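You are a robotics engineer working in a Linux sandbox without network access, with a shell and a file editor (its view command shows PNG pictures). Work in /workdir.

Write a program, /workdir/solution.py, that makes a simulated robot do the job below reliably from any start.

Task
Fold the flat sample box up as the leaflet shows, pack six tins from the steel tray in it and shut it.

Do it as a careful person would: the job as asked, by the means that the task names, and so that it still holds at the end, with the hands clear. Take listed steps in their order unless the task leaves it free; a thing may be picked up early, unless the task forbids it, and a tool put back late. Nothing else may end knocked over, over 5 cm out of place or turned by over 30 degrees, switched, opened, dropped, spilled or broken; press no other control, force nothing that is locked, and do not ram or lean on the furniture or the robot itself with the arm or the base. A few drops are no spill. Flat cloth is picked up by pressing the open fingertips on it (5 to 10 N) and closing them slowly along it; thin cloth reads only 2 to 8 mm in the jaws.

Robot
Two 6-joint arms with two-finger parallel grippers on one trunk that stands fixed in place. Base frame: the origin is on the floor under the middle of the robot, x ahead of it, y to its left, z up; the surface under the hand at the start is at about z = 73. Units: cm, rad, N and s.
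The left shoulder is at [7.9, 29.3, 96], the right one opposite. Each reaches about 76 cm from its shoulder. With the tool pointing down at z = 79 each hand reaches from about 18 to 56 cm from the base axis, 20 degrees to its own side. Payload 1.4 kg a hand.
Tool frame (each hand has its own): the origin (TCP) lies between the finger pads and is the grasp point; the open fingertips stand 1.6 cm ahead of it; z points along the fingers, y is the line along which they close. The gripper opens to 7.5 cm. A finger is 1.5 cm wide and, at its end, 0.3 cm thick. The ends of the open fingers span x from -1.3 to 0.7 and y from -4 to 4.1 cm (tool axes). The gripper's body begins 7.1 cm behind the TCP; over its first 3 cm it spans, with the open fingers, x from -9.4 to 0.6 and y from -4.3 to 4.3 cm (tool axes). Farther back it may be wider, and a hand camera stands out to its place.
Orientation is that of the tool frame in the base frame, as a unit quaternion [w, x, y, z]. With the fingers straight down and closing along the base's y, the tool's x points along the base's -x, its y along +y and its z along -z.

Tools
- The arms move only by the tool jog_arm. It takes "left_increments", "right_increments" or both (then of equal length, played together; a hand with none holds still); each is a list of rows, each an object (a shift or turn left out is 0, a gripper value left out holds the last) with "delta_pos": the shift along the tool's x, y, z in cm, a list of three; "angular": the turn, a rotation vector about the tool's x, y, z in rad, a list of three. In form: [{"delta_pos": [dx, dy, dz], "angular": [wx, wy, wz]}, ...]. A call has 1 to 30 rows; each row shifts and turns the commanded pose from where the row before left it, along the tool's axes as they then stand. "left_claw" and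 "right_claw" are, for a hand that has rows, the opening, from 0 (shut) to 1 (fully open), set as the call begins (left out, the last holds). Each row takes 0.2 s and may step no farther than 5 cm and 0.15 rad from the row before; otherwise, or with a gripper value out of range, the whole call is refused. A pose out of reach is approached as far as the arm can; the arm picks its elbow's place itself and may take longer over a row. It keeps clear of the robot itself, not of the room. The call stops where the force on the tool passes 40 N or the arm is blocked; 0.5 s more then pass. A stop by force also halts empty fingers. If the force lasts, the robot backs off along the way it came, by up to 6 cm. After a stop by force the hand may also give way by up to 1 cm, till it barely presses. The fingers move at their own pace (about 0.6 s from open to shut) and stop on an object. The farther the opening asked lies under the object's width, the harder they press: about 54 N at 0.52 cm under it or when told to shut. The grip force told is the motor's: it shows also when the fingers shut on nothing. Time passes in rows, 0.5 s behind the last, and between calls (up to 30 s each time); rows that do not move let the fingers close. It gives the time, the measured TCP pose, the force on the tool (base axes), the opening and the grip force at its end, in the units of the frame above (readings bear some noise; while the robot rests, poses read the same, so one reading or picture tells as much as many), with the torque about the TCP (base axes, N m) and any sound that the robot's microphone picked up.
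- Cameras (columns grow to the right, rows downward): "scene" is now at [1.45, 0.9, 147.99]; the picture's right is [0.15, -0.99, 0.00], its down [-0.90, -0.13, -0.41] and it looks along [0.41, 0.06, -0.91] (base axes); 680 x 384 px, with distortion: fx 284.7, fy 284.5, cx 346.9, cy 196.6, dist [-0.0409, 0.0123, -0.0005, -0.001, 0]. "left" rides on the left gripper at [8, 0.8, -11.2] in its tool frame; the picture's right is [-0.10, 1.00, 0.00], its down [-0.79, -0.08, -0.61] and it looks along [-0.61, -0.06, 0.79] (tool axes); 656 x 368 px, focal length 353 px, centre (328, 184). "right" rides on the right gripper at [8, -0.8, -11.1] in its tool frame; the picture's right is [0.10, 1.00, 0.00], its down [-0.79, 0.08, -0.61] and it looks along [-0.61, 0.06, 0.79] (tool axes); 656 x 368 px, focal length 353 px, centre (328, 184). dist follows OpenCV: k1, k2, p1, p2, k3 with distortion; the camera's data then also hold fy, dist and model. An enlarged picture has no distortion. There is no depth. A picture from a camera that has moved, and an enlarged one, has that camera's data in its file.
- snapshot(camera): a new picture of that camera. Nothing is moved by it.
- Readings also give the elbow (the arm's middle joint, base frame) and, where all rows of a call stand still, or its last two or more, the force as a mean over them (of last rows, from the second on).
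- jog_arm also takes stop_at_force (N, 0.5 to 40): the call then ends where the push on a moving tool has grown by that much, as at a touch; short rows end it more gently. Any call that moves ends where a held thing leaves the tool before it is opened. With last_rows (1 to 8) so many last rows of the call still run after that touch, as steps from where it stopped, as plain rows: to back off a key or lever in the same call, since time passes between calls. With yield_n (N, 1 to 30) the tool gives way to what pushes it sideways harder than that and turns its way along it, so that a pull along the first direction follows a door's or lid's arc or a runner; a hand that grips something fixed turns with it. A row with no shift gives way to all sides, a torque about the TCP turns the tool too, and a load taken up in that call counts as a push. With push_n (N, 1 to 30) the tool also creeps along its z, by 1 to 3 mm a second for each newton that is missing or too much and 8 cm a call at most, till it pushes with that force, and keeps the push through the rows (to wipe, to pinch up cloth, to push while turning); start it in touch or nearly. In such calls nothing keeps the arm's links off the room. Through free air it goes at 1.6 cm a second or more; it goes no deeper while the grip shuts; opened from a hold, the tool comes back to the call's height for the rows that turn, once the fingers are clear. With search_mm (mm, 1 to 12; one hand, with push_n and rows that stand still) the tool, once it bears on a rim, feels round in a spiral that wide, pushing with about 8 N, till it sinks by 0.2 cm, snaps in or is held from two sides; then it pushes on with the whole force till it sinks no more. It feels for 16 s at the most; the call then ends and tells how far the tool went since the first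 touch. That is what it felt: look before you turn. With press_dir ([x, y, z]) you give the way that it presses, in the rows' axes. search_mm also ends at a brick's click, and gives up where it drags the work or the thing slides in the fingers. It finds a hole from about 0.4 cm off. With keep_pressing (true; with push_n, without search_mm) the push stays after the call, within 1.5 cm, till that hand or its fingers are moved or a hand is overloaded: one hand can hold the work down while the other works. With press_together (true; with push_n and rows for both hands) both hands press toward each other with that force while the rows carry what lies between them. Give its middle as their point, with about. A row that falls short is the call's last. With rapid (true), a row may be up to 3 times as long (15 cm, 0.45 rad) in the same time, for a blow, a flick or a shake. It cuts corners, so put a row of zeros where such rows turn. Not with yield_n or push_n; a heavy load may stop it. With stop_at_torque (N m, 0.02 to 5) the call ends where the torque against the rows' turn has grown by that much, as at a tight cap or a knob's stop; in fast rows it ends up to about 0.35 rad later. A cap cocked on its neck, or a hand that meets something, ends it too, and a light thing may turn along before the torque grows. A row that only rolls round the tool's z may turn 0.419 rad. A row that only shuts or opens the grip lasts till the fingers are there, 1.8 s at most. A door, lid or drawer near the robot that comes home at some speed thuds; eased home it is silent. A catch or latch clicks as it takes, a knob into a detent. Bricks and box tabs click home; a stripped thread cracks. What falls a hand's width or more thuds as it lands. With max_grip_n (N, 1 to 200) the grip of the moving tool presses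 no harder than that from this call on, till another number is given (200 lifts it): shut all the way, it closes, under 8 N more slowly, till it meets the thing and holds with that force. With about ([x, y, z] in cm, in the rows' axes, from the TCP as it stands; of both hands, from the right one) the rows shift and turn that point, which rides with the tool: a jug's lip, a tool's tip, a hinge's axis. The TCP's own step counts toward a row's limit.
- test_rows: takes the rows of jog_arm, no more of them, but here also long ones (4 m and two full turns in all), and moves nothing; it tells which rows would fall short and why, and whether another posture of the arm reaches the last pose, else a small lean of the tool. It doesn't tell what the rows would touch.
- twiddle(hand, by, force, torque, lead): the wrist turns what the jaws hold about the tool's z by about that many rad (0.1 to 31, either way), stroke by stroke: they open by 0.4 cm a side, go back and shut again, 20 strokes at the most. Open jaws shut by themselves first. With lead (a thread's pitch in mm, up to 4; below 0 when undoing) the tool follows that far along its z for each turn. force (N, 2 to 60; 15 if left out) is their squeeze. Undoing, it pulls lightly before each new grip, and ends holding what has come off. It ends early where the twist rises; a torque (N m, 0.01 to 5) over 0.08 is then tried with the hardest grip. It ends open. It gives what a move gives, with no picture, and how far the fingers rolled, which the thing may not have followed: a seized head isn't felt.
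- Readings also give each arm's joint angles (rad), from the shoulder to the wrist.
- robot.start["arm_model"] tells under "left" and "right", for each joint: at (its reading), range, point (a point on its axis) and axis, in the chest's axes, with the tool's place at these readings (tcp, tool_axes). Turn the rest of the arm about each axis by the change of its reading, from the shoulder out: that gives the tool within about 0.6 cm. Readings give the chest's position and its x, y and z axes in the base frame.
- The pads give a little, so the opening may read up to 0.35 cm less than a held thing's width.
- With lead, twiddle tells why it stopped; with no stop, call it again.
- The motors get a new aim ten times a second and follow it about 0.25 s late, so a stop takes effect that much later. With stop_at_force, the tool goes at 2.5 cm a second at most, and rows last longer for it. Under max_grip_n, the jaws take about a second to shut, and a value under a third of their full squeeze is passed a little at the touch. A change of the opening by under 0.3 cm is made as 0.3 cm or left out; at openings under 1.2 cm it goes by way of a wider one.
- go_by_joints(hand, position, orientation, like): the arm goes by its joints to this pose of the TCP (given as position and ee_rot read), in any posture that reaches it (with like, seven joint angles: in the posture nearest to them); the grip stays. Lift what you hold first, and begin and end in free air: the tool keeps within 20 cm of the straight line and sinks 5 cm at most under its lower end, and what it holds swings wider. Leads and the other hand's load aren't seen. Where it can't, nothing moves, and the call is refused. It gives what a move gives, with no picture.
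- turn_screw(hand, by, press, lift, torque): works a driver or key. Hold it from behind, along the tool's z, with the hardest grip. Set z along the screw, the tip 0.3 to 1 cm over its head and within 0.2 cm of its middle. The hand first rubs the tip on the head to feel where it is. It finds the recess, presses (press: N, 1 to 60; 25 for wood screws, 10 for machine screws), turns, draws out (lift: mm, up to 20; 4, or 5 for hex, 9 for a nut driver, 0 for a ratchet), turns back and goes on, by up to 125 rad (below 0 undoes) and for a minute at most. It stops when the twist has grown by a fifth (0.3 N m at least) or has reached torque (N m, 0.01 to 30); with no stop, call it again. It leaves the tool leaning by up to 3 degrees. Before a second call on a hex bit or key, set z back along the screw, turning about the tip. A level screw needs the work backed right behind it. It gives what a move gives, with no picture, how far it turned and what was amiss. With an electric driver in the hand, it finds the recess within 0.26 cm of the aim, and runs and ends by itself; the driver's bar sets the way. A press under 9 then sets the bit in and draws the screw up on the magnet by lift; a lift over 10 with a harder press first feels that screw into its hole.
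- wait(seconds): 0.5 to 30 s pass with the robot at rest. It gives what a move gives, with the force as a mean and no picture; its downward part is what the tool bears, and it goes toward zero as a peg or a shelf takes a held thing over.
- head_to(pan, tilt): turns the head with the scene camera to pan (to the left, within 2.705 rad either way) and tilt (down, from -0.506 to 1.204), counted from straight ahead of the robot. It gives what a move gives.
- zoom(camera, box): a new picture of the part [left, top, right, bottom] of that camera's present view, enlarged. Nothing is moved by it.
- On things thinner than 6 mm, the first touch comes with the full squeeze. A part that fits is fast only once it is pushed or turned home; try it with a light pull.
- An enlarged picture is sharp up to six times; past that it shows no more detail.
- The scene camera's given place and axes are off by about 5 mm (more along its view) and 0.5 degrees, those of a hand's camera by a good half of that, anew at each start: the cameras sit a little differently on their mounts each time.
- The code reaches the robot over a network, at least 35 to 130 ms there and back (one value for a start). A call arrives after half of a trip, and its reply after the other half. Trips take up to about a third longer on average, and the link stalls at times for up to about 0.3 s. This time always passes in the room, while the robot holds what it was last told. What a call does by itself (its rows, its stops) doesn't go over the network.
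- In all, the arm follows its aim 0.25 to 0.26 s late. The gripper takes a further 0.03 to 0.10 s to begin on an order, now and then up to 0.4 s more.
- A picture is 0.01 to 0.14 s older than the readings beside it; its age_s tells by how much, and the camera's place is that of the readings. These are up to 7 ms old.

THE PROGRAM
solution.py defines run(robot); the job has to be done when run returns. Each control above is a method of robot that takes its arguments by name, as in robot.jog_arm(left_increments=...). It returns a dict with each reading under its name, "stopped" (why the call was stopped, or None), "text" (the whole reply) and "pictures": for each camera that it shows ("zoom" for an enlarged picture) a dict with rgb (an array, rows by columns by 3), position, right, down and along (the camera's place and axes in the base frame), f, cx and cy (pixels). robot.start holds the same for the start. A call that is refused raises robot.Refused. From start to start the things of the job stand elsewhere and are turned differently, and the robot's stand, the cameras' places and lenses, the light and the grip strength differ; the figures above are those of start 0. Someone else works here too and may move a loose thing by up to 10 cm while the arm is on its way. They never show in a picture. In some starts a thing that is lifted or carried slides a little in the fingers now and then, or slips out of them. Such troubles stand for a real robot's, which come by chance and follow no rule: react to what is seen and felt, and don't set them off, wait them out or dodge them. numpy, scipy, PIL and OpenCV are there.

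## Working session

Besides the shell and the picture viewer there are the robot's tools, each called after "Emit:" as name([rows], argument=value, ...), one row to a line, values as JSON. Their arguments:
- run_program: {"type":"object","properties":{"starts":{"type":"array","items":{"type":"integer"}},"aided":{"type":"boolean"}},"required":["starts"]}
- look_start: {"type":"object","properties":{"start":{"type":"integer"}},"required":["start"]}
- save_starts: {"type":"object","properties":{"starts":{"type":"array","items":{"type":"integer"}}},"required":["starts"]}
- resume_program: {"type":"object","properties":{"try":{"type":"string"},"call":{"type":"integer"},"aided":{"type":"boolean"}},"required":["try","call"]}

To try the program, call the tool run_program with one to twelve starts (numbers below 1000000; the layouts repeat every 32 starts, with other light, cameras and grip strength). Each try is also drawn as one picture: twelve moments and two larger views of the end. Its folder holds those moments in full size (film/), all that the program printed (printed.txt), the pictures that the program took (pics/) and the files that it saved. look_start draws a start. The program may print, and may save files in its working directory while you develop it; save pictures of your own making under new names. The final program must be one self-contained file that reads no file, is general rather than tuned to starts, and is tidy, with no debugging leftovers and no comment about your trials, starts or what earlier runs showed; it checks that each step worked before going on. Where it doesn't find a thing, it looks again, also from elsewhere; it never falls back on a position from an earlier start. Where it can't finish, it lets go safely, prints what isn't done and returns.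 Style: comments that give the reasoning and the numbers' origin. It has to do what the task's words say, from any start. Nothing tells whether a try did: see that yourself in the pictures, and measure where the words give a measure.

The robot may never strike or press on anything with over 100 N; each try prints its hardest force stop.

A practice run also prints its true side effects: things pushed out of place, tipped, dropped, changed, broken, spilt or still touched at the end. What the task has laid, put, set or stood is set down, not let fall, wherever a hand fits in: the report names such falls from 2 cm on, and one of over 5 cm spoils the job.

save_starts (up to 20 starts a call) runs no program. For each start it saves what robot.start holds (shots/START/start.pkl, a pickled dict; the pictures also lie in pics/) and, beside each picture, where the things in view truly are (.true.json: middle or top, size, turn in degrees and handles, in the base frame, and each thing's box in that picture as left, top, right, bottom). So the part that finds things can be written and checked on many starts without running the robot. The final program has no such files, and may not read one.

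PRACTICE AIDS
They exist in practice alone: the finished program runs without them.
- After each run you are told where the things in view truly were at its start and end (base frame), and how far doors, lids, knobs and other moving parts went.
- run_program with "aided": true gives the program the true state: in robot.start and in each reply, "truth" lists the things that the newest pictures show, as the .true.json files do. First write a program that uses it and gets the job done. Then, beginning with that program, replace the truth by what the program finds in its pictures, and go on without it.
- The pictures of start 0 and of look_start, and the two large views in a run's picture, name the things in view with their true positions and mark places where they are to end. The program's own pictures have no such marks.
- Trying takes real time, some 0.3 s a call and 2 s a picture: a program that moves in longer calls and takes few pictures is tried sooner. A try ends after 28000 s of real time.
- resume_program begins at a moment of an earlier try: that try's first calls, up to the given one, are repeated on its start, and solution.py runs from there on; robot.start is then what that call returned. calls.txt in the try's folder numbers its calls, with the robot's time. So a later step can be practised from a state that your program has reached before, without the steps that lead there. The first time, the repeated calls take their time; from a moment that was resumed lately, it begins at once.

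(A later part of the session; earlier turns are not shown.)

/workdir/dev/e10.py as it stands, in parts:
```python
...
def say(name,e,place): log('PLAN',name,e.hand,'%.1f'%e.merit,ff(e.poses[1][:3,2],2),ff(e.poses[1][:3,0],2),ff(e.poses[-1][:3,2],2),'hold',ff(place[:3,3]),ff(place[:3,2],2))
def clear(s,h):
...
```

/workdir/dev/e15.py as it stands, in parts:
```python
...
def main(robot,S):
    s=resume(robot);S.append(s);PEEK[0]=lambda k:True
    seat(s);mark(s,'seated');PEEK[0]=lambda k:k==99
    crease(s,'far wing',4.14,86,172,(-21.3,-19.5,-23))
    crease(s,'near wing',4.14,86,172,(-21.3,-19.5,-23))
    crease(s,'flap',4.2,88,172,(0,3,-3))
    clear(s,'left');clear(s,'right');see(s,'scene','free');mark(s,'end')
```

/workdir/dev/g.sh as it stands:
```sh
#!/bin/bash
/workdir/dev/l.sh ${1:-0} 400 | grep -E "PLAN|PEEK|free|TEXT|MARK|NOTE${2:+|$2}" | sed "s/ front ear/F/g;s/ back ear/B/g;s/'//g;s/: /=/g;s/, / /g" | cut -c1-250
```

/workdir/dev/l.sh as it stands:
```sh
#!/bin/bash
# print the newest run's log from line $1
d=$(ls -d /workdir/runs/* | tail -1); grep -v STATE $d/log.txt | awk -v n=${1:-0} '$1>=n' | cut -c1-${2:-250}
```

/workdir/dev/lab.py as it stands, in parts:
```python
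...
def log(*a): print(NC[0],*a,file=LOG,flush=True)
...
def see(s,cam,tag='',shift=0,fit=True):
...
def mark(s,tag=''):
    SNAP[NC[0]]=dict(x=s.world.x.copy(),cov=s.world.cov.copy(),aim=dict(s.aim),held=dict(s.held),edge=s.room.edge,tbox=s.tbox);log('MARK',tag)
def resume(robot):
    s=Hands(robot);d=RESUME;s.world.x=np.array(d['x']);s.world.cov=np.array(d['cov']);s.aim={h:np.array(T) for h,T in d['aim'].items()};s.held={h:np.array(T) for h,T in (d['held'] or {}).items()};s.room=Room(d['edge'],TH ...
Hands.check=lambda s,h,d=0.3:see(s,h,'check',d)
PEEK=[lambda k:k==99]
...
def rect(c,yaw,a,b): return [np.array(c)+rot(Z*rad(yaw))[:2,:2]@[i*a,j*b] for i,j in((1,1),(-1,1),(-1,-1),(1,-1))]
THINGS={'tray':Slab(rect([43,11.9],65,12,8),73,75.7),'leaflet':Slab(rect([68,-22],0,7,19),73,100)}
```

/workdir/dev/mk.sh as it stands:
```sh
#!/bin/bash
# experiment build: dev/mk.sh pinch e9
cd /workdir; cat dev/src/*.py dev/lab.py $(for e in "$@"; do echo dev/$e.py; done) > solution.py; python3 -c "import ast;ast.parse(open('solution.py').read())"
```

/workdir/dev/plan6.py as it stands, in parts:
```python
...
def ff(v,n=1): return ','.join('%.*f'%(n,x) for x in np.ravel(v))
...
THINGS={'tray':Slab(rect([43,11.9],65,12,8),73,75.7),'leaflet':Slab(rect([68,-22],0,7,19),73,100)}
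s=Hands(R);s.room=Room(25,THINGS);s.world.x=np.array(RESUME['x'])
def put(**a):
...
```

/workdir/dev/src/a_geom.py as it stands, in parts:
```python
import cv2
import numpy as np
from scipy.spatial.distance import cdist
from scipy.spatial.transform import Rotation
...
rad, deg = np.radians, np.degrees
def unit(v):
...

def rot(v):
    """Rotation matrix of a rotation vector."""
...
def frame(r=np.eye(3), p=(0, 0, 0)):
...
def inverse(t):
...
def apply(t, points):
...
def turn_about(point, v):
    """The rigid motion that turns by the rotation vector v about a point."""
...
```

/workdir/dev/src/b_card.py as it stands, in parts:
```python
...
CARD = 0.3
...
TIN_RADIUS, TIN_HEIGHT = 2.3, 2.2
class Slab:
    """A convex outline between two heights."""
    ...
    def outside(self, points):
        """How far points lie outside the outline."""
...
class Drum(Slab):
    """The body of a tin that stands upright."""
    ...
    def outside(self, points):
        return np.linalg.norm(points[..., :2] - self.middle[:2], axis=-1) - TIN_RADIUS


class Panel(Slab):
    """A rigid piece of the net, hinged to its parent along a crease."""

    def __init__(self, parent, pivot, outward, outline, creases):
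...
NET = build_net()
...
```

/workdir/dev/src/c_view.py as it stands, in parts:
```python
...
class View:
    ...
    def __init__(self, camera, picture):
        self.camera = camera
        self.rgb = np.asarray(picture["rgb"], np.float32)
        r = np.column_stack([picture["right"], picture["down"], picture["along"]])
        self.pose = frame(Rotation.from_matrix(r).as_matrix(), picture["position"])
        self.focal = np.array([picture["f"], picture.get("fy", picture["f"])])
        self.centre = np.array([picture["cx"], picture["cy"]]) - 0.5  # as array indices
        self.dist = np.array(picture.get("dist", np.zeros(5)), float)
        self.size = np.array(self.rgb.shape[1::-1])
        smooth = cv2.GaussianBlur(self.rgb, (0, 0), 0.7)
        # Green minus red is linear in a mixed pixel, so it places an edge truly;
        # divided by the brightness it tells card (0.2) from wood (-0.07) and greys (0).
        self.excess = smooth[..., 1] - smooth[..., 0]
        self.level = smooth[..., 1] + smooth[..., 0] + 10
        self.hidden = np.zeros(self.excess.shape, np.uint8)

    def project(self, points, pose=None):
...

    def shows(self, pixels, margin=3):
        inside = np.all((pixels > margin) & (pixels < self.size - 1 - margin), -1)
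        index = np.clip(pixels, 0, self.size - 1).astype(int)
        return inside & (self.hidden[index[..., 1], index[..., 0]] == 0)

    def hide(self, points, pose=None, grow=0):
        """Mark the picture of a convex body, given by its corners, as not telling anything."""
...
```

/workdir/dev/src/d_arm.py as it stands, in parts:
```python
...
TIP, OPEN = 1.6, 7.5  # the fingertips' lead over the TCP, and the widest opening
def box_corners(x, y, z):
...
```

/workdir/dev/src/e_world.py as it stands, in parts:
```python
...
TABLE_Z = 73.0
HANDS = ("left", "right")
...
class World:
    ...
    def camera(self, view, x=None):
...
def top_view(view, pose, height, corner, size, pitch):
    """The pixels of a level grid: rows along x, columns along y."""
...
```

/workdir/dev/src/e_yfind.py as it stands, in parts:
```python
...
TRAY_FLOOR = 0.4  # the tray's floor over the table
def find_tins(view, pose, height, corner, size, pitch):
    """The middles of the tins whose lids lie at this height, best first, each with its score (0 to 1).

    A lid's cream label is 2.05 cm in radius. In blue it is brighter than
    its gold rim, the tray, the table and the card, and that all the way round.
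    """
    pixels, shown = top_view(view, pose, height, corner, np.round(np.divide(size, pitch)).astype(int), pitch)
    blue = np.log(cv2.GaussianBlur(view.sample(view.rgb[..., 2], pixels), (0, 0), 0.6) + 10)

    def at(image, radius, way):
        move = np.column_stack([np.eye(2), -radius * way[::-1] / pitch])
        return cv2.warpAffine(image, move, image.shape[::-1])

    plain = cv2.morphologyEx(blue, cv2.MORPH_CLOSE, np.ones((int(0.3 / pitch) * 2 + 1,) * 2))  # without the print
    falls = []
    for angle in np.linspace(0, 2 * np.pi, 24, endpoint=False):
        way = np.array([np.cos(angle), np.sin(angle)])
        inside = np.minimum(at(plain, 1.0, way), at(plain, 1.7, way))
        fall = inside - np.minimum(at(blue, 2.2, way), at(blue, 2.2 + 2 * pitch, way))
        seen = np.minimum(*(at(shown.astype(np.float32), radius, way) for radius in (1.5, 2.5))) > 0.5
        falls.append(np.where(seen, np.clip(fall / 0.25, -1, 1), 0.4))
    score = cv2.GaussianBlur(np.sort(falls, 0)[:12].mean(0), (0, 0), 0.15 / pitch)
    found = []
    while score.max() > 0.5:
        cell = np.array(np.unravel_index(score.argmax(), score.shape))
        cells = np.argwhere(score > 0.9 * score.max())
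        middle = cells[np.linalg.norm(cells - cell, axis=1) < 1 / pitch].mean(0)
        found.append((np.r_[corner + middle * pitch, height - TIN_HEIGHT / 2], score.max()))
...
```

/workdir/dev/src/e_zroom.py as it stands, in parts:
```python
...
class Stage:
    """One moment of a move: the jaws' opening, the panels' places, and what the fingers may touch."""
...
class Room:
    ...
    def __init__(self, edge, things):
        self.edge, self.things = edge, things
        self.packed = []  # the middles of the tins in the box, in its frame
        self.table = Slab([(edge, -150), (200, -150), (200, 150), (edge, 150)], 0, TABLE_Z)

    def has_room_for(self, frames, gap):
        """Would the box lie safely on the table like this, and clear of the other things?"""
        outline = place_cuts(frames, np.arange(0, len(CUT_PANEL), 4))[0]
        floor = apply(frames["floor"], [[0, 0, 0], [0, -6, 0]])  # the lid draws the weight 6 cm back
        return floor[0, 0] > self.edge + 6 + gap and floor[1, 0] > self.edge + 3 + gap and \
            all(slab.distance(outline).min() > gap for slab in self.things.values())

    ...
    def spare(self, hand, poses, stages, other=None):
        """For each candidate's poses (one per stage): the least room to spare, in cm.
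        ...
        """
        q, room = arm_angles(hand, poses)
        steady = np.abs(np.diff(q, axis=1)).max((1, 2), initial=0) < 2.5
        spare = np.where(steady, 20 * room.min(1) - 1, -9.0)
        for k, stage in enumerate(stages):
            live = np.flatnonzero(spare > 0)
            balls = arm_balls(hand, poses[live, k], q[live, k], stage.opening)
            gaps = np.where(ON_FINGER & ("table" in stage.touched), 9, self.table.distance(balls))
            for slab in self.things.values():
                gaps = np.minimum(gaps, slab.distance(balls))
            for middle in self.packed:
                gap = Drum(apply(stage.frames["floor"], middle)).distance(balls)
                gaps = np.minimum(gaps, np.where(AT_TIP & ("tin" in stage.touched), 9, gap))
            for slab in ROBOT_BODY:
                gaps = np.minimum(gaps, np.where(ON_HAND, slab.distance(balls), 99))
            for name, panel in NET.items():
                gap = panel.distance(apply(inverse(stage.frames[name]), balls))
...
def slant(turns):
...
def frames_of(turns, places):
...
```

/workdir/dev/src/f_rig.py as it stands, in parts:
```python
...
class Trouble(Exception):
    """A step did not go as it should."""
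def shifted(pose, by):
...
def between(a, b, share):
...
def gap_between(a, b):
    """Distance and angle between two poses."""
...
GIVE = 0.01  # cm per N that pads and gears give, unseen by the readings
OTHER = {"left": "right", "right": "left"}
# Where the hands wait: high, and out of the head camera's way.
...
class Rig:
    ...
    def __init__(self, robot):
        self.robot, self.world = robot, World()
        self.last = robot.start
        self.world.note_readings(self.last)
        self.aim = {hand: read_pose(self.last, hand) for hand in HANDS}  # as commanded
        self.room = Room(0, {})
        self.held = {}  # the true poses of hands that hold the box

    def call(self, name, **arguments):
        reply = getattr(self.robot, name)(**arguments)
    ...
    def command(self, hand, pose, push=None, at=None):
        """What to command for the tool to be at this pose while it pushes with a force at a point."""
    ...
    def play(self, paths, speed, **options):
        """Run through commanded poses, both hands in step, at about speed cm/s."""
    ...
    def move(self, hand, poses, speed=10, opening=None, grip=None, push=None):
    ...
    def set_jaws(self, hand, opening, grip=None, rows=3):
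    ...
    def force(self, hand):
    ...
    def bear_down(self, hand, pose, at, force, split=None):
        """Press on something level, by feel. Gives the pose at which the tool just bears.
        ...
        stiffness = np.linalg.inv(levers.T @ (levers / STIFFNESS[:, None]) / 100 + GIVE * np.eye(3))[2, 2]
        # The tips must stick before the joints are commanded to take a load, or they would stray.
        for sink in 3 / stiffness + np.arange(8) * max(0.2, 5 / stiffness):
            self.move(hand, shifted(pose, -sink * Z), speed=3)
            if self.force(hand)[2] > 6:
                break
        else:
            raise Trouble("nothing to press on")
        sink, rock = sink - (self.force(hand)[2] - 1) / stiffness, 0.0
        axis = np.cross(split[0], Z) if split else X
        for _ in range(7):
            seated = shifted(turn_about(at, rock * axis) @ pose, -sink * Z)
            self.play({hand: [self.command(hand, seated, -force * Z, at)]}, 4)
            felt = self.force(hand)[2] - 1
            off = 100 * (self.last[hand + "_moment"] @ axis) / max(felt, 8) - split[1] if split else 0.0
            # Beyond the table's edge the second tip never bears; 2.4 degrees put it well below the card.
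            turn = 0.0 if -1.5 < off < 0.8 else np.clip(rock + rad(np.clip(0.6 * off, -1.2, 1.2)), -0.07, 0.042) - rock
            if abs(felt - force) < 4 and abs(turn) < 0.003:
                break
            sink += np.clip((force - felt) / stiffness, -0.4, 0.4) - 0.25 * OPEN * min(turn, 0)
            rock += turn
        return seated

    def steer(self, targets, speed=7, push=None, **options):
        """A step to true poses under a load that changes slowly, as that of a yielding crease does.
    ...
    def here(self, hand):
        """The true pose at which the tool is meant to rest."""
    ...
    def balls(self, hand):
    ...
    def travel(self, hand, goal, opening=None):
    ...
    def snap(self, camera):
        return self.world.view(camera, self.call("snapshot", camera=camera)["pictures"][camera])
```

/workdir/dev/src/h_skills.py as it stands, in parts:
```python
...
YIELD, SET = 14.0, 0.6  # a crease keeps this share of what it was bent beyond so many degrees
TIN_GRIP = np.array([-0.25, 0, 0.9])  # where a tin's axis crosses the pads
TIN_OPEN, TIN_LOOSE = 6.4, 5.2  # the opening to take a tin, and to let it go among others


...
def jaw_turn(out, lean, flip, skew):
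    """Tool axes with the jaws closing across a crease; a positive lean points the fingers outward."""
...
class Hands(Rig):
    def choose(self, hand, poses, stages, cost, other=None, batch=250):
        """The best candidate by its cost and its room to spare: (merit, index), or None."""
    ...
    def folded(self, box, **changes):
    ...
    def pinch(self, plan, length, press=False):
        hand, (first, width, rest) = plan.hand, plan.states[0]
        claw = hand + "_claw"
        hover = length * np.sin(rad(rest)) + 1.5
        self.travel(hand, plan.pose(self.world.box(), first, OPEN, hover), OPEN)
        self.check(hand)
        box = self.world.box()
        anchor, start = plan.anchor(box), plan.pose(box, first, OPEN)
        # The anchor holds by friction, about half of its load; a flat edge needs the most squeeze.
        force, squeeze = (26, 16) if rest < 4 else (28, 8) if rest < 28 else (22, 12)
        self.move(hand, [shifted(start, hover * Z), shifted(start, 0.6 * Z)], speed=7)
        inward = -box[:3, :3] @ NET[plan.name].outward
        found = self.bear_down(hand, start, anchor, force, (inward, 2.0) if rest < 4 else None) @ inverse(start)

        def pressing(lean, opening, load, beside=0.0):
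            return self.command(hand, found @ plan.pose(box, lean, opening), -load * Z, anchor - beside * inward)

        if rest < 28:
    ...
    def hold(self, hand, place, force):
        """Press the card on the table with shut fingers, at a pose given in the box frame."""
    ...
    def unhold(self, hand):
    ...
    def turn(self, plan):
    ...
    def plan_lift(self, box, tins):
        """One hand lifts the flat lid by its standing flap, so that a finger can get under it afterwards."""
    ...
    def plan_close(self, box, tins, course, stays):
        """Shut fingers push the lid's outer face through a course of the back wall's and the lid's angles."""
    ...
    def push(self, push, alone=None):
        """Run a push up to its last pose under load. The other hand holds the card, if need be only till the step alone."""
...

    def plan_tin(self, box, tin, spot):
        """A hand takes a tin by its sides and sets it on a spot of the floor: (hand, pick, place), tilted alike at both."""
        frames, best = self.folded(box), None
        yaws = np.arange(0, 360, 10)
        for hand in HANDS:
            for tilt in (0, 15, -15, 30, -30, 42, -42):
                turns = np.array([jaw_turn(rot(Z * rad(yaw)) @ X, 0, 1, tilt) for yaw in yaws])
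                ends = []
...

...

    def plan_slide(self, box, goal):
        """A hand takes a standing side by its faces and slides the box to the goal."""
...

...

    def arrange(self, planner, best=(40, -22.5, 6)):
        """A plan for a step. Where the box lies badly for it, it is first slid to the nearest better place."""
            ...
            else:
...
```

```bash
cd /workdir
python3 - <<'EOF'
p='dev/src/f_rig.py';s=open(p).read()
a=s.index('        sink, rock = sink');b=s.index('        return seated')
s=s[:a]+'''        sink, rock, step = sink - (self.force(hand)[2] - 1) / stiffness, 0.0, 0.0
        axis, most = np.cross(split[0], Z) if split else X, 1.0
        for _ in range(6):
            seated = shifted(turn_about(at, rock * axis) @ pose, -sink * Z)
            self.play({hand: [self.command(hand, seated, -force * Z, at)]}, 4)
            felt = self.force(hand)[2] - 1
            off = 100 * (self.last[hand + "_moment"] @ axis) / max(felt, 8) - split[1] if split else 0.0
            # Once both tips bear, a degree moves the load from one to the other, so the steps halve.
            most /= 2 if off * step < 0 else 1
            # Beyond the table's edge the second tip never bears; 2.4 degrees put it well below the card.
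            step = 0.0 if -2 < off < 0.8 else np.clip(rock + rad(most) * np.sign(off), -0.07, 0.042) - rock
            if abs(felt - force) < 4 and abs(step) < 0.003:
                break
            sink += np.clip((force - felt) / stiffness, -0.4, 0.4) - 0.25 * OPEN * min(step, 0)
            rock += step
'''+s[b:]
s=s.replace('''        return self.world.view(camera, self.call("snapshot", camera=camera)["pictures"][camera])
''','''        return self.masked(camera, self.call("snapshot", camera=camera)["pictures"][camera])

    def masked(self, camera, picture):
        """A view in which the tins in the box and in the hand hide the card."""
        view = self.world.view(camera, picture)
        view.bare = view.hidden.copy()
        tins = [apply(self.world.box(), middle) for middle in self.room.packed]
        for middle in tins + [apply(self.world.tool(hand), TIN_GRIP) for hand in self.carrying]:
            view.hide(Drum(middle).corners(), self.world.camera(view), grow=4)
        return view
''')
s=s.replace("        self.held = {}  # the true poses of hands that hold the box\n","        self.held = {}  # the true poses of hands that hold the box\n        self.carrying = set()  # the hands that have a tin\n")
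s=s.replace('OTHER = {"left"','TIN_GRIP = np.array([-0.25, 0, 0.9])  # where a tin\'s axis crosses the pads\nOTHER = {"left"')
open(p,'w').write(s)

p='dev/src/b_card.py';s=open(p).read()
s=s.replace('''        return np.linalg.norm(points[..., :2] - self.middle[:2], axis=-1) - TIN_RADIUS
''','''        return np.linalg.norm(points[..., :2] - self.middle[:2], axis=-1) - TIN_RADIUS

    def corners(self):
        return np.array([self.middle + rot(Z * angle) @ [TIN_RADIUS + 0.2, 0, z * TIN_HEIGHT / 2]
                         for angle in rad(np.arange(0, 360, 30)) for z in (1, -1)])
''')
open(p,'w').write(s)

p='dev/src/e_zroom.py';s=open(p).read()
s=s.replace('''        self.packed = []  # the middles of the tins in the box, in its frame
''','''        self.loose = []  # the middles of the tins outside the box
        self.packed = []  # and of those in it, in its frame
''')
s=s.replace('''    def has_room_for(self''','''    def put_tray(self, middle, yaw):
        """The tray measures 24 by 16 cm, and its rim is 1.2 cm high."""
        def slab(x, y, height):
            return Slab(apply(frame(rot(Z * yaw), [*middle[:2], 0]), box_corners(x, y, (0,))[[0, 1, 3, 2]])[:, :2], TABLE_Z, TABLE_Z + height)

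        self.things["tray"] = slab((-12, 12), (-8, 8), TRAY_FLOOR)
        for s in (1, -1):
            self.things["tray's end", s] = slab((11.6 * s, 12 * s), (-8, 8), 1.2)
            self.things["tray's side", s] = slab((-12, 12), (7.6 * s, 8 * s), 1.2)

    def obstacles(self):
        return [*self.things.values(), *map(Drum, self.loose)]

    def has_room_for(self''')
s=s.replace('for slab in self.things.values())','for slab in self.obstacles())').replace('for slab in self.things.values():','for slab in self.obstacles():')
open(p,'w').write(s)

p='dev/src/c_view.py';s=open(p).read()
s=s.replace("        self.hidden = np.zeros(self.excess.shape, np.uint8)\n","        self.hidden = self.bare = np.zeros(self.excess.shape, np.uint8)  # for the card, and for the tins\n")
s=s.replace('''    def shows(self, pixels, margin=3):
        inside = np.all((pixels > margin) & (pixels < self.size - 1 - margin), -1)
        index = np.clip(pixels, 0, self.size - 1).astype(int)
        return inside & (self.hidden[index[..., 1], index[..., 0]] == 0)''','''    def shows(self, pixels, mask=None):
        inside = np.all((pixels > 3) & (pixels < self.size - 4), -1)
        index = np.clip(pixels, 0, self.size - 1).astype(int)
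        return inside & ((self.hidden if mask is None else mask)[index[..., 1], index[..., 0]] == 0)''')
open(p,'w').write(s)

p='dev/src/e_yfind.py';s=open(p).read()
s=s.replace('''    pixels, shown = top_view(view, pose, height, corner, np.round(np.divide(size, pitch)).astype(int), pitch)
''','''    pixels, _ = top_view(view, pose, height, corner, np.round(np.divide(size, pitch)).astype(int), pitch)
    shown = view.shows(pixels, view.bare).astype(np.float32)
''').replace('at(shown.astype(np.float32), radius, way)','at(shown, radius, way)')
open(p,'w').write(s)

p='dev/src/h_skills.py';s=open(p).read()
s=s.replace('''TIN_GRIP = np.array([-0.25, 0, 0.9])  # where a tin's axis crosses the pads
TIN_OPEN, TIN_LOOSE = 6.4, 5.2  # the opening to take a tin, and to let it go among others
''','')
a=s.index('    def plan_tin(');b=s.index('    def plan_slide(')
s=s[:a]+s[b:]
s=s.replace('force, squeeze = (26, 16) if rest < 4 else (28, 8) if rest < 28 else (22, 12)','force, squeeze = (22, 15) if rest < 4 else (26, 8) if rest < 28 else (22, 12)')
s=s.replace('''    def arrange(self''','''    def let_go(self):
        """After a mishap: ease off, open the jaws a little and draw back along the fingers."""
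        for hand in sorted(set(HANDS) - self.carrying, key=lambda hand: hand in self.held):
            tool = self.world.tool(hand)
            if self.held.pop(hand, None) is not None or tool[2, 3] < TABLE_Z + 17:
                opening = self.world.opening[hand]
                drawn = [shifted(tool, far * (0.4 * Z - tool[:3, 2])) for far in (0.2, 2, 5)]
                for poses in (drawn[:1], drawn[1:]):
                    with suppress(Trouble):
                        self.move(hand, poses, speed=7, opening=opening + 1.6 if opening > 0.1 else 0)

    def arrange(self''')
open(p,'w').write(s)
p='dev/src/a_geom.py';s=open(p).read()
s=s.replace('import cv2\n','from contextlib import suppress\n\nimport cv2\n').replace('from scipy.spatial.distance','from scipy.optimize import linear_sum_assignment\nfrom scipy.spatial.distance')
open(p,'w').write(s)
EOF
cat > dev/src/i_tins.py <<'EOF'


# ---------------------------------------------------------------- the tins
TIN_OPEN, TIN_LOOSE = 6.6, 5.1  # the opening to take a tin, and to let it go among others
# The lid's wings come down to 8.7 cm from the middle and its flap to v = 5.9. These
# spots keep about a centimetre from them and between the tins, and more between the rows for a finger.
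SPOTS = np.array([[u, v, CARD + TIN_HEIGHT / 2] for v in (-3.6, 2.5) for u in (5.55, 0, -5.55)])
OVER_TINS, OVER_WALLS = 3.3, 6.4  # how high a tin is carried


class Packer(Hands):
    def tin_grips(self, box, middle, opening, rise):
        """For each hand and tilt about the jaws' line, the best way round to hold a tin here: {(hand, tilt): (merit, pose)}."""
        stages, grips = [Stage(opening, self.folded(box), ("table", "floor"))] * 3, {}
        for tilt in (0, 15, -15, 28, -28, 40, -40):
            turns = np.array([jaw_turn(rot(Z * yaw) @ X, 0, 1, tilt) for yaw in rad(np.arange(0, 360, 10))])
            down = frames_of(turns, middle + (0.3 + abs(tilt) / 200) * Z - turns @ TIN_GRIP)
            poses = np.stack([frame(p=height * Z) @ down for height in (rise, rise / 2, 0)], 1)
            for hand in HANDS:
                found = self.choose(hand, poses, stages, np.full(len(down), abs(tilt) / 100))
                if found:
                    grips[hand, tilt] = found[0], down[found[1]]
        return grips

    def free_spots(self):
        packed = np.reshape(self.room.packed, (-1, 3))
        return np.delete(SPOTS, linear_sum_assignment(cdist(packed, SPOTS))[1], 0)

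    def plan_packing(self, box, picks):
        """A spot and a grip for each loose tin, good in any order: (tin, hand, pick, spot, place in the box frame)s."""
        spots, packed = self.free_spots(), self.room.packed
        options = []
        for k, spot in enumerate(spots):
            self.room.packed = [*packed, *np.delete(spots, k, 0)]
            places = self.tin_grips(box, apply(box, spot), TIN_LOOSE, OVER_WALLS)
            self.room.packed = packed
            options.append([max(((grips[key][0] + places[key][0], key, grips[key][1], places[key][1]) for key in grips if key in places),
                                key=lambda option: option[0], default=None) for grips in picks])
            if not any(options[-1]):
                return None
        pairs = zip(*linear_sum_assignment([[option[0] if option else -99 for option in row] for row in options], maximize=True))
        chosen = [(options[k][n], self.room.loose[n], spots[k]) for k, n in pairs]
        if all(option for option, _, _ in chosen):
            return [(tin, hand, pick, spot, inverse(box) @ place) for (_, (hand, _), pick, place), tin, spot in chosen]
        return None

    def tins_near(self, view, middle, reach):
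        """The tins that a hand's view shows at about this place and height, nearest first."""
        found = find_tins(view, self.world.camera(view), middle[2] + TIN_HEIGHT / 2, middle[:2] - reach - 3, [2 * reach + 6] * 2, 0.1)
        return sorted((at for at, score in found if score > 0.6), key=lambda at: np.linalg.norm(at - middle))

    def take_tin(self, tin, hand, pick):
        """Gives the tin's middle in the tool frame."""
        self.travel(hand, shifted(pick, 5 * Z), TIN_OPEN)
        seen = self.tins_near(self.snap(hand), tin, 3)
        if not seen:
            raise Trouble("a tin is not where it was")
        pick = shifted(pick, seen[0] - tin)
        self.move(hand, shifted(pick, OVER_TINS * Z), speed=8)
        self.steer({hand: pick})
        if self.force(hand)[2] > 12:
            raise Trouble("a finger came down on something")
        self.set_jaws(hand, 0, 45, rows=5)
        inside = apply(inverse(self.world.tool(hand)), seen[0]) * [1, 0, 1]
        self.room.loose = [other for other in self.room.loose if other is not tin]
        self.carrying.add(hand)
        self.move(hand, shifted(pick, OVER_TINS * Z), speed=8)
        self.feel_tin(hand)
        return inside

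    def feel_tin(self, hand):
        if not -0.7 < self.world.opening[hand] - 2 * TIN_RADIUS < 0.4:
            self.carrying.discard(hand)
            raise Trouble("the tin is not in the jaws")

    def carry(self, hand, goal):
        """Take a tin to a pose above the box, level, and no higher than it must go."""
        frames, start = self.world.frames(), self.here(hand)
        poses = np.array([between(start, goal, share) for share in np.linspace(0, 1, 17)])
        tins = poses[:, :3, 3] + poses[:, :3, :3] @ TIN_GRIP
        near_box = NET["floor"].outside(apply(inverse(frames["floor"]), tins)) < 6.5
        poses[:, 2, 3] = np.where(np.maximum.accumulate(near_box), goal[2, 3], start[2, 3])
        stages = [Stage(2 * TIN_RADIUS, frames)] * len(poses)
        if self.room.spare(hand, poses[None], stages, self.balls(OTHER[hand]))[0] > 0:
            self.move(hand, poses, speed=16)
        else:
            self.move(hand, shifted(start, (OVER_WALLS - OVER_TINS) * Z))
            self.travel(hand, goal)
        self.feel_tin(hand)

    def note_packed(self, view):
        """Correct the places of the packed tins that this view shows."""
        box = self.world.box()
        for at in apply(inverse(box), np.reshape(self.tins_near(view, apply(box, SPOTS.mean(0)), 9), (-1, 3))):
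            for k, middle in enumerate(self.room.packed):
                if np.linalg.norm(at - middle) < 1.5:
                    self.room.packed[k] = at

    def set_tin(self, hand, inside, spot, place):
        self.carry(hand, shifted(self.world.box() @ place, OVER_WALLS * Z))
        self.note_packed(self.check(hand))
        for other in self.room.packed:  # give way to a neighbour that stands off its spot
            spot = spot + unit(spot - other) * np.clip(2 * TIN_RADIUS + 0.7 - np.linalg.norm(spot - other), 0, 0.4)
        down = self.world.box() @ shifted(place, spot - apply(place, inside))
        self.move(hand, [shifted(down, OVER_WALLS * Z), shifted(down, OVER_TINS * Z)], speed=8)
        self.steer({hand: shifted(down, 0.8 * Z)})
        if self.force(hand)[2] > 12:
            raise Trouble("the tin came down on something")
        self.steer({hand: shifted(down, -0.2 * Z)}, speed=5)
        self.feel_tin(hand)
        self.room.packed.append(apply(inverse(self.world.box()) @ self.world.tool(hand), inside) * [1, 1, 0] + spot * Z)
        self.set_jaws(hand, TIN_LOOSE, rows=2)
        self.carrying.discard(hand)
        self.move(hand, shifted(down, OVER_WALLS * Z), speed=12)
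EOF
python3 dev/res.py 043 511; sed -i 's/s=Hands(R);s.room=Room(25,THINGS)/s=Packer(R);s.room=Room(25,THINGS)/' dev/plan6.py
cat > dev/plan8.py <<'EOF'
from plan6 import *
put(**{'near wing':94,'far wing':94,'far':88});put(flap=98,back=0)
s.room.put_tray([43,11.9],rad(-25));s.room.loose=[np.r_[t,74.5] for t in [[41.4,8.4],[51.5,12.2],[37.7,18.5],[48.3,5.3],[44.6,15.3],[34.5,11.6]]]
t=time.time();picks=[s.tin_grips(s.world.box(),m,TIN_OPEN,5) for m in s.room.loose];print(time.time()-t)
for p in picks: print([(h[0],t) for h,t in p])
for x,y,yaw in ((39,-25,3),(40,-18,3),(40,-12,0),(36,-12,-15)):
    B=frame(rot(Z*rad(yaw)),[x,y,73]);t=time.time();p=s.plan_packing(B,picks);print(x,y,round(time.time()-t,1),p and [(h[0],ff(sp[:2]),round(deg(slant(pk[:3,:3]))),ff(pl[:2,1])) for tin,h,pk,sp,pl in p])
EOF
python3 dev/plan8.py
```

```text
0.87288498878479
[('l', 0), ('r', 0), ('l', 15), ('l', -15), ('r', -15), ('l', 28), ('l', -28), ('r', -28), ('l', -40), ('r', -40)]
[('l', 0), ('l', 15), ('l', -15), ('l', 28), ('l', -28), ('l', -40), ('r', -40)]
[('l', 0), ('l', 15), ('l', -15), ('l', 28), ('r', 28), ('l', -28), ('r', -28), ('l', -40), ('r', -40)]
[('l', 0), ('l', 15), ('r', 15), ('l', -15), ('l', 28), ('l', -28), ('r', -28), ('l', -40), ('r', -40)]
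[('l', 0), ('l', 15), ('l', -15), ('l', 28), ('l', -28), ('r', -28), ('l', -40), ('r', -40)]
[('l', 0), ('r', 0), ('l', 15), ('l', -15), ('r', -15), ('l', 28), ('l', -28), ('r', -28), ('l', -40), ('r', -40)]
39 -25 0.8 [('r', '5.5,-3.6', 28, '0.5,0.8'), ('r', '0.0,-3.6', 40, '-0.1,1.0'), ('r', '-5.5,-3.6', 15, '0.1,1.0'), ('r', '5.5,2.5', 28, '-0.1,1.0'), ('r', '0.0,2.5', 0, '0.2,1.0'), ('r', '-5.5,2.5', 0, '0.2,1.0')]
40 -18 0.9 [('r', '5.5,-3.6', 28, '0.5,0.8'), ('r', '0.0,-3.6', 40, '-0.1,1.0'), ('r', '-5.5,-3.6', 15, '0.1,1.0'), ('r', '5.5,2.5', 28, '-0.1,1.0'), ('r', '0.0,2.5', 0, '0.2,1.0'), ('r', '-5.5,2.5', 0, '0.2,1.0')]
40 -12 1.0 [('r', '5.5,-3.6', 15, '0.0,1.0'), ('r', '0.0,-3.6', 0, '0.0,1.0'), ('r', '-5.5,-3.6', 15, '0.0,1.0'), ('l', '5.5,2.5', 28, '-0.2,1.0'), ('l', '0.0,2.5', 0, '0.3,-0.9'), ('l', '-5.5,2.5', 0, '0.0,1.0')]
36 -12 1.1 [('r', '5.5,-3.6', 28, '0.6,0.8'), ('r', '0.0,-3.6', 0, '-0.1,1.0'), ('r', '-5.5,-3.6', 0, '-0.3,1.0'), ('l', '5.5,2.5', 28, '-0.1,1.0'), ('l', '0.0,2.5', 15, '-0.1,1.0'), ('l', '-5.5,2.5', 0, '0.3,1.0')]
```

```bash
cd /workdir; sed -i 's/s=Hands(robot)/s=Packer(robot)/g' dev/lab.py
python3 - <<'EOF'
p='dev/lab.py';s=open(p).read()
s=s.replace("THINGS={'tray':Slab(rect([43,11.9],65,12,8),73,75.7),","THINGS={")
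s=s.replace("edge=s.room.edge,tbox=s.tbox)","edge=s.room.edge,tbox=s.tbox,packed=np.array(s.room.packed))")
s=s.replace("NC[0]=d['n'];return s","NC[0]=d['n'];s.room.packed=list(np.array(d.get('packed',[])));s.room.put_tray([43,11.9],rad(-25));return s")
open(p,'w').write(s)
EOF
cat > dev/e16.py <<'EOF'
def retry(s,f,*a):
    for i in range(3):
        try: return f(s,*a)
        except Trouble as e:
            log('NOTE trouble',e)
            if s.carrying: raise
            s.let_go();see(s,'right','free',0.7)
def tins(s):
    while len(s.room.packed)<6:
        clear(s,'left');clear(s,'right');v=see(s,'scene','free')
        f=find_tins(v,s.world.camera(v),75.6,np.array([26.,-8]),(40,40),0.2);log('NOTE tins',[(ff(p[:2]),round(float(c),2)) for p,c in f])
        s.room.loose=[p for p,c in f][:6-len(s.room.packed)]
        picks=[s.tin_grips(s.world.box(),m,TIN_OPEN,5) for m in s.room.loose]
        for tin,h,pick,spot,place in s.arrange(lambda box:s.plan_packing(box,picks)):
            log('PLAN tin',h,ff(tin),ff(spot),ff(pick[:3,2]),ff(place[:3,1]))
            inside=s.take_tin(tin,h,pick);log('NOTE inside',ff(inside,2));s.set_tin(h,inside,spot,place);log('NOTE packed',ff(s.room.packed[-1]))
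    s.note_packed(see(s,h,'free',0.3));log('NOTE all',[ff(p[:2]) for p in s.room.packed]);mark(s,'packed')
def lid(s):
    tops=np.array(s.room.packed)+1.1*Z
    e,place=s.arrange(lambda box:s.plan_lift(box,tops));h=e.hand;say('lift',e,place)
    clear(s,h);s.hold(OTHER[h],place,14);s.turn(e);see(s,h,'free',0.3);mark(s,'lifted')
    e,place2=s.plan_close(s.world.box(),tops,[(30,10),(50,10),(70,10),(88,12),(90,30),(90,45),(90,60),(90,75),(90,90)],7);say('close',e,place2)
    if gap_between(place,place2)[0]>0.1 or gap_between(place,place2)[1]>0.05: s.unhold(OTHER[h]);s.hold(OTHER[e.hand],place2,14)
    poses=s.push(e,7);mark(s,'pushed');h=e.hand
    P=s.bear_down(h,poses[-1],apply(poses[-1],TIP*Z),12);s.peek(h,1)
    s.move(h,[P,shifted(P,6*Z)],speed=6);see(s,h,'free',0.3)
def main(robot,S):
    s=resume(robot);S.append(s);PEEK[0]=lambda k:k==99
    retry(s,crease,'near wing',4.14,86,172,(-21.3,-19.5,-23))
    retry(s,crease,'flap',4.2,88,172,(0,3,-3))
    retry(s,tins);PEEK[0]=lambda k:True
    lid(s)
    clear(s,'left');clear(s,'right');see(s,'scene','free');mark(s,'end')
EOF
dev/mk.sh resume e10 e16
```

```text
(no output)
```

Emit:
resume_program(try="043_start10", call=511, aided=true)

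```text
start 10: the program crashed; ended at 1083 s after 279 calls; force stops 0; side effects: none; picture: runs/044_start10/film.png
truly, at the start (base frame, cm): flat sample box middle [38.3, -23.4, 73.1], turned -177.0 degrees; tin middle [41.4, 8.4, 74.5], turned 61.0 degrees; flat sample box inside top [38.3, -23.5, 73.3], turned -177.0 degrees; tin middle [51.5, 12.2, 74.5], turned 38.0 degrees; tin middle [37.7, 18.5, 74.5], turned 130.0 degrees; tin middle [48.3, 5.3, 74.5], turned 15.0 degrees; tin middle [44.6, 15.3, 74.5], turned 84.0 degrees; tin middle [34.5, 11.6, 74.5], turned 107.0 degrees; flat sample box front wall middle [37.8, -13.3, 73.1], turned to -0.0 degrees (shut 90.0, open 0.0); flat sample box wall top middle [37.7, -10.5, 73.1], turned to -0.0 degrees (shut 90.0, open 0.0); flat sample box inner wall middle [37.5, -7.7, 73.1], turned to -0.0 degrees (shut 90.0, open 0.0); flat sample box right front ear middle [25.7, -13.8, 73.1], turned to -0.0 degrees (shut 90.0, open 0.0); flat sample box right side middle [26.2, -24.0, 73.1], turned to 0.0 degrees (shut 90.0, open 0.0); flat sample box left front ear middle [49.9, -12.5, 73.1], turned to -0.0 degrees (shut 90.0, open 0.0); flat sample box left side middle [50.4, -22.8, 73.1], turned to 0.0 degrees (shut 90.0, open 0.0); flat sample box back wall middle [38.8, -33.5, 73.1], turned to -0.0 degrees (shut 90.0, open 0.0)
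truly, at the end (base frame, cm): flat sample box middle [39.2, -25.7, 73.1], turned -177.0 degrees; tin middle [44.1, -28.7, 74.4], turned 81.0 degrees; flat sample box inside top [39.2, -25.9, 73.3], turned -177.0 degrees; tin middle [38.3, -29.2, 74.4], turned -32.0 degrees; tin middle [33.6, -29.6, 74.4], turned 99.0 degrees; tin middle [43.7, -22.9, 74.4], turned 24.0 degrees; tin middle [38.8, -23.9, 74.4], turned 122.0 degrees; tin middle [32.9, -23.4, 74.4], turned 158.0 degrees; flat sample box wall top middle [38.7, -18.4, 78.1], turned to 86.4 degrees (shut 90.0, open 0.0); flat sample box inner wall middle [38.8, -18.8, 75.7], turned to 92.7 degrees (shut 90.0, open 0.0); flat sample box front wall middle [38.7, -18.1, 75.6], turned to 89.4 degrees (shut 90.0, open 0.0); flat sample box right side middle [29.5, -26.3, 75.6], turned to 89.0 degrees (shut 90.0, open 0.0); flat sample box left side middle [48.9, -25.1, 75.6], turned to 89.0 degrees (shut 90.0, open 0.0); flat sample box right back ear middle [32.7, -33.8, 75.6], turned to 81.8 degrees (shut 90.0, open 0.0); flat sample box left back ear middle [46.7, -33.2, 75.6], turned to 77.0 degrees (shut 90.0, open 0.0); flat sample box back wall middle [39.8, -35.8, 73.2], turned to 0.0 degrees (shut 90.0, open 0.0)
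truly, parts that move: flat sample box front wall turns from 90 (shut) to 0 (open) degrees: -0 at the start, -0 to 89.7 on the way, 89.4 at the end; flat sample box wall top turns from 90 (shut) to 0 (open) degrees: -0 at the start, -0 to 86.7 on the way, 86.4 at the end; flat sample box inner wall turns from 90 (shut) to 0 (open) degrees: -0 at the start, -0 to 105.9 on the way, 92.7 at the end; flat sample box right front ear turns from 90 (shut) to 0 (open) degrees: -0 at the start, -0 to 89.6 on the way, 89.6 at the end; flat sample box right side turns from 90 (shut) to 0 (open) degrees: 0 at the start, 0 to 89 on the way, 89 at the end; flat sample box left front ear turns from 90 (shut) to 0 (open) degrees: -0 at the start, -0 to -0 on the way, -0 at the end; flat sample box left side turns from 90 (shut) to 0 (open) degrees: 0 at the start, 0 to 89 on the way, 89 at the end; flat sample box back wall turns from 90 (shut) to 0 (open) degrees: -0 at the start, -0.1 to -0 on the way, 0 at the end
Traceback (most recent call last):
  File "solution.py", line 1676, in run
    try: main(robot,S)
         ~~~~^^^^^^^^^
  File "solution.py", line 1747, in main
    lid(s)
    ~~~^^^
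  File "solution.py", line 1740, in lid
    P=s.bear_down(h,poses[-1],apply(poses[-1],TIP*Z),12);s.peek(h,1)
  File "solution.py", line 951, in bear_down
    raise Trouble("nothing to press on")
<run_path>.Trouble: nothing to press on
```

```bash
cd /workdir; dev/g.sh 511 | sed 's/{front.*far wing=([^)]*)/{/;s/np.float64//' | cut -c1-200
```

```text
511 PLAN near wing (right -21.3 -1 0 (3.0) -2,7,0,6,7,11,14,7,25,22,7,39,30,6,52)
519 PEEK 39.0,-25.2,3.0 {near wing=22.0 nearB=81.9 far wing=94.3 farB=76.2 near=89.0}
522 LOOK free True 48/52 box 38.4,-25.2,-0.0,0.0,0.0,3.7 true 39.0,-25.2,3.0 { near=(89 89.0) nearF=(90 None) nearB=(82 81.9) near wing=(22 22
522 PLAN near wing (right -19.5 -1 0 (3.1) 2,7,22,12,6,46,22,6,65,32,5,84,42,4,100)
530 PEEK 39.0,-25.2,3.0 {near wing=98.0 nearB=81.9 far wing=94.3 farB=76.1 near=89.0}
533 LOOK free True 54/54 box 38.4,-25.2,-0.0,-0.0,0.0,3.6 true 39.0,-25.2,3.0 { near=(89 89.0) nearF=(90 None) nearB=(82 81.9) near wing=(50 4
533 PLAN near wing (right -21.3 -1 0 (4.2) 2,7,50,2,5,86,30,5,104,30,4,120)
543 PEEK 39.0,-25.2,3.0 {near wing=117.4 nearB=81.9 far wing=94.3 farB=76.1 near=89.0}
546 LOOK free True 54/55 box 38.3,-25.2,0.0,-0.0,0.0,3.8 true 39.0,-25.2,3.0 { near=(89 89.0) nearF=(90 None) nearB=(82 81.9) near wing=(60 59
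546 PLAN near wing (right -21.3 -1 0 (4.8) 2,7,60,2,5,86,40,5,110,40,4,130,37,3,140,34,3,151,27,2,162,14,2,172)
559 PEEK 39.0,-25.2,3.0 {near wing=171.6 nearB=81.9 far wing=94.3 farB=76.1 near=89.0}
562 LOOK free True 32/32 box 38.1,-25.2,-0.0,0.0,0.0,4.2 true 39.1,-25.2,3.0 { near=(89 89.0) nearF=(90 None) nearB=(82 81.9) near wing=(93 92
562 MARK near wing
562 PLAN flap (right -3 -1 0 (2.9) -2,7,0,6,7,11,14,7,25,22,7,38,30,6,52)
573 PEEK 39.1,-25.3,3.0 {flap=5.2 near wing=92.8 far wing=94.3 nearB=81.9 farB=76.1 near=89.0}
576 LOOK free True 59/73 box 38.3,-25.2,-0.0,0.0,0.0,3.7 true 39.1,-25.3,3.0 { near=(89 89.0) nearF=(90 None) nearB=(82 81.9) nea
576 PLAN flap (right -3 -1 0 (2.7) 2,7,5,12,7,27,22,6,43,32,6,59,42,6,75)
584 PEEK 39.1,-25.4,3.0 {flap=6.2 near wing=92.8 far wing=94.3 nearB=81.9 farB=76.1 near=89.0}
587 LOOK free True 59/70 box 38.3,-25.4,-0.0,0.0,0.0,3.6 true 39.1,-25.4,3.0 { near=(89 89.0) nearF=(90 None) nearB=(82 81.9) nea
587 PLAN flap (right -3 -1 0 (2.7) 2,7,6,12,7,28,22,6,44,32,6,61,42,5,77)
596 PEEK 39.1,-25.4,3.0 {flap=5.9 near wing=92.8 far wing=94.3 nearB=81.8 farB=76.1 near=89.0}
599 LOOK free True 63/72 box 38.3,-25.5,-0.0,0.0,-0.0,3.6 true 39.1,-25.5,3.0 { near=(89 89.0) nearF=(90 None) nearB=(82 81.8) ne
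599 PLAN flap (right -3 -1 0 (2.7) 2,7,6,12,7,28,22,6,44,32,6,61,42,5,77)
608 PEEK 39.2,-25.5,3.0 {flap=6.0 near wing=92.8 far wing=94.2 nearB=81.8 farB=76.1 near=89.0}
611 LOOK free True 67/74 box 38.3,-25.7,-0.0,0.0,0.0,3.6 true 39.2,-25.6,3.0 { near=(89 89.0) nearF=(90 None) nearB=(82 81.8) nea
611 PLAN flap (right -3 -1 0 (2.7) 2,7,6,12,7,28,22,6,44,32,6,60,42,5,77)
619 PEEK 39.2,-25.6,3.0 {flap=31.1 near wing=92.8 far wing=94.2 nearB=81.8 farB=76.1 near=89.0}
622 LOOK free True 72/77 box 38.4,-25.7,-0.0,0.0,0.0,3.6 true 39.2,-25.6,3.0 { near=(89 89.0) nearF=(90 None) nearB=(82 81.8) n
622 PLAN flap (right -3 -1 0 (3.3) 2,7,31,2,4,86,30,4,104,30,3,120)
631 PEEK 39.2,-25.6,3.0 {flap=116.3 near wing=92.8 far wing=94.2 nearB=81.8 farB=76.0 near=89.0}
634 LOOK free True 67/77 box 38.4,-25.7,-0.0,0.0,0.0,3.6 true 39.2,-25.6,3.0 { near=(89 89.0) nearF=(90 None) nearB=(82 81.8) n
634 PLAN flap (right -3 -1 0 (4.6) 2,7,58,2,5,86,40,5,110,40,4,130,37,3,140,34,3,151,27,2,162,14,2,172)
647 PEEK 39.2,-25.6,3.0 {flap=172.0 near wing=92.8 far wing=94.2 nearB=81.8 farB=76.0 near=89.0}
650 LOOK free True 27/35 box 38.5,-25.9,-0.0,0.0,0.0,3.4 true 39.2,-25.9,4.0 { near=(89 89.0) nearF=(90 None) nearB=(82 81.8) n
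650 MARK flap
652 LOOK free True 112/124 box 38.6,-25.9,-0.0,0.0,-0.0,3.4 true 39.2,-25.9,4.0 { near=(89 89.0) nearF=(90 None) nearB=(82 81.8
652 NOTE tins [(51.3,12.8 0.99) (34.0,12.0 0.99) (44.2,15.9 0.97) (41.0,8.9 0.96) (48.0,5.7 0.95) (37.2,19.0 0.93)]
652 PLAN tin right 37.2,19.0,74.5 5.5,-3.6,1.4 0.4,0.2,-0.9 0.6,0.8,-0.0
658 NOTE inside 0.26,-0.00,1.39
665 NOTE packed 5.5,-3.7,1.4
665 PLAN tin right 51.3,12.8,74.5 0.0,-3.6,1.4 0.1,0.6,-0.8 -0.1,1.0,-0.0
671 NOTE inside 0.41,-0.00,1.38
678 NOTE packed -0.4,-3.7,1.4
678 PLAN tin right 48.0,5.7,74.5 -5.5,-3.6,1.4 -0.0,0.3,-1.0 0.1,1.0,-0.0
684 NOTE inside -0.44,0.00,1.07
691 NOTE packed -5.7,-3.5,1.4
691 PLAN tin right 44.2,15.9,74.5 5.5,2.5,1.4 0.2,0.4,-0.9 -0.1,1.0,-0.0
697 NOTE inside 0.12,-0.00,1.34
704 NOTE packed 5.6,2.5,1.4
704 PLAN tin right 41.0,8.9,74.5 0.0,2.5,1.4 0.0,0.0,-1.0 0.2,1.0,-0.0
710 NOTE inside -0.31,-0.00,1.10
717 NOTE packed -0.1,2.5,1.4
717 PLAN tin right 34.0,12.0,74.5 -5.5,2.5,1.4 0.0,0.0,-1.0 0.2,1.0,-0.0
723 NOTE inside -0.36,0.00,1.19
730 NOTE packed -5.7,2.5,1.4
731 LOOK free True 72/86 box 38.7,-25.3,0.0,0.0,0.0,3.8 true 39.2,-25.7,3.0 { near=(89 89.0) nearF=(90 89.6) nearB=(82 81.8) ne
731 NOTE all [5.1,-2.9 -1.1,-3.6 -5.9,-3.7 4.9,2.4 -0.4,2.6 -6.2,2.6]
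731 MARK packed
731 PLAN lift right 0.4 -0.00,-0.11,-0.99 -1.00,-0.00,0.00 -0.00,-0.34,-0.94 hold -0.2,3.0,4.2 0.22,-0.45,-0.87
744 PEEK 39.2,-25.7,3.0 {flap=96.1 inner=92.7 rim=86.4 front=89.4 near=89.0 far=89.0 near wing=92.7}
746 PEEK 39.2,-25.7,3.0 {flap=78.3 inner=92.7 rim=86.4 front=89.4 lid=41.3 near=89.0 far=88.8 near wing=92.7}
750 LOOK free True 39/41 box 38.4,-25.7,-0.0,-0.0,0.0,3.8 true 39.2,-25.7,3.0 { near=(89 89.0) nearF=(90 None) ne
750 MARK lifted
750 PLAN close right 0.3 0.50,0.61,-0.61 -0.87,0.35,-0.35 0.50,0.00,-0.87 hold -0.3,3.3,4.1 0.30,-0.60,-0.74
764 PEEK 39.2,-25.7,3.0 {flap=92.0 inner=92.7 rim=86.4 front=89.4 lid=31.7 near=89.0 far=89.0 near wing=92.7}
766 PEEK 39.2,-25.7,3.0 {flap=92.0 inner=92.7 rim=86.4 front=89.4 lid=53.9 near=89.0 far=88.9 near wing=92.7}
768 PEEK 39.2,-25.7,3.0 {inner=92.7 rim=86.4 front=89.4 near=89.0 far=88.9 nearB=81.8 farB=77.0}
770 PEEK 39.2,-25.7,3.0 {inner=92.7 rim=86.4 front=89.4 near=89.0 far=88.9 nearB=81.8 farB=77.0}
772 PEEK 39.2,-25.7,3.0 {inner=92.7 rim=86.4 front=89.4 near=89.0 far=88.9 nearB=81.8 farB=77.0}
776 PEEK 39.2,-25.7,3.0 {rim=86.4 inner=92.7 front=89.4 near=89.0 nearB=81.8 far=89.0 farB=77.0}
778 PEEK 39.2,-25.7,3.0 {rim=86.4 inner=92.7 front=89.4 near=89.0 far=89.0 nearB=81.8 farB=77.0}
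780 PEEK 39.2,-25.7,3.0 {rim=86.4 inner=92.7 front=89.4 near=89.0 far=89.0 nearB=81.8 farB=77.0}
782 PEEK 39.2,-25.7,3.0 {rim=86.4 inner=92.7 front=89.4 near=89.0 far=89.0 nearB=81.8 farB=77.0}
782 MARK pushed
```

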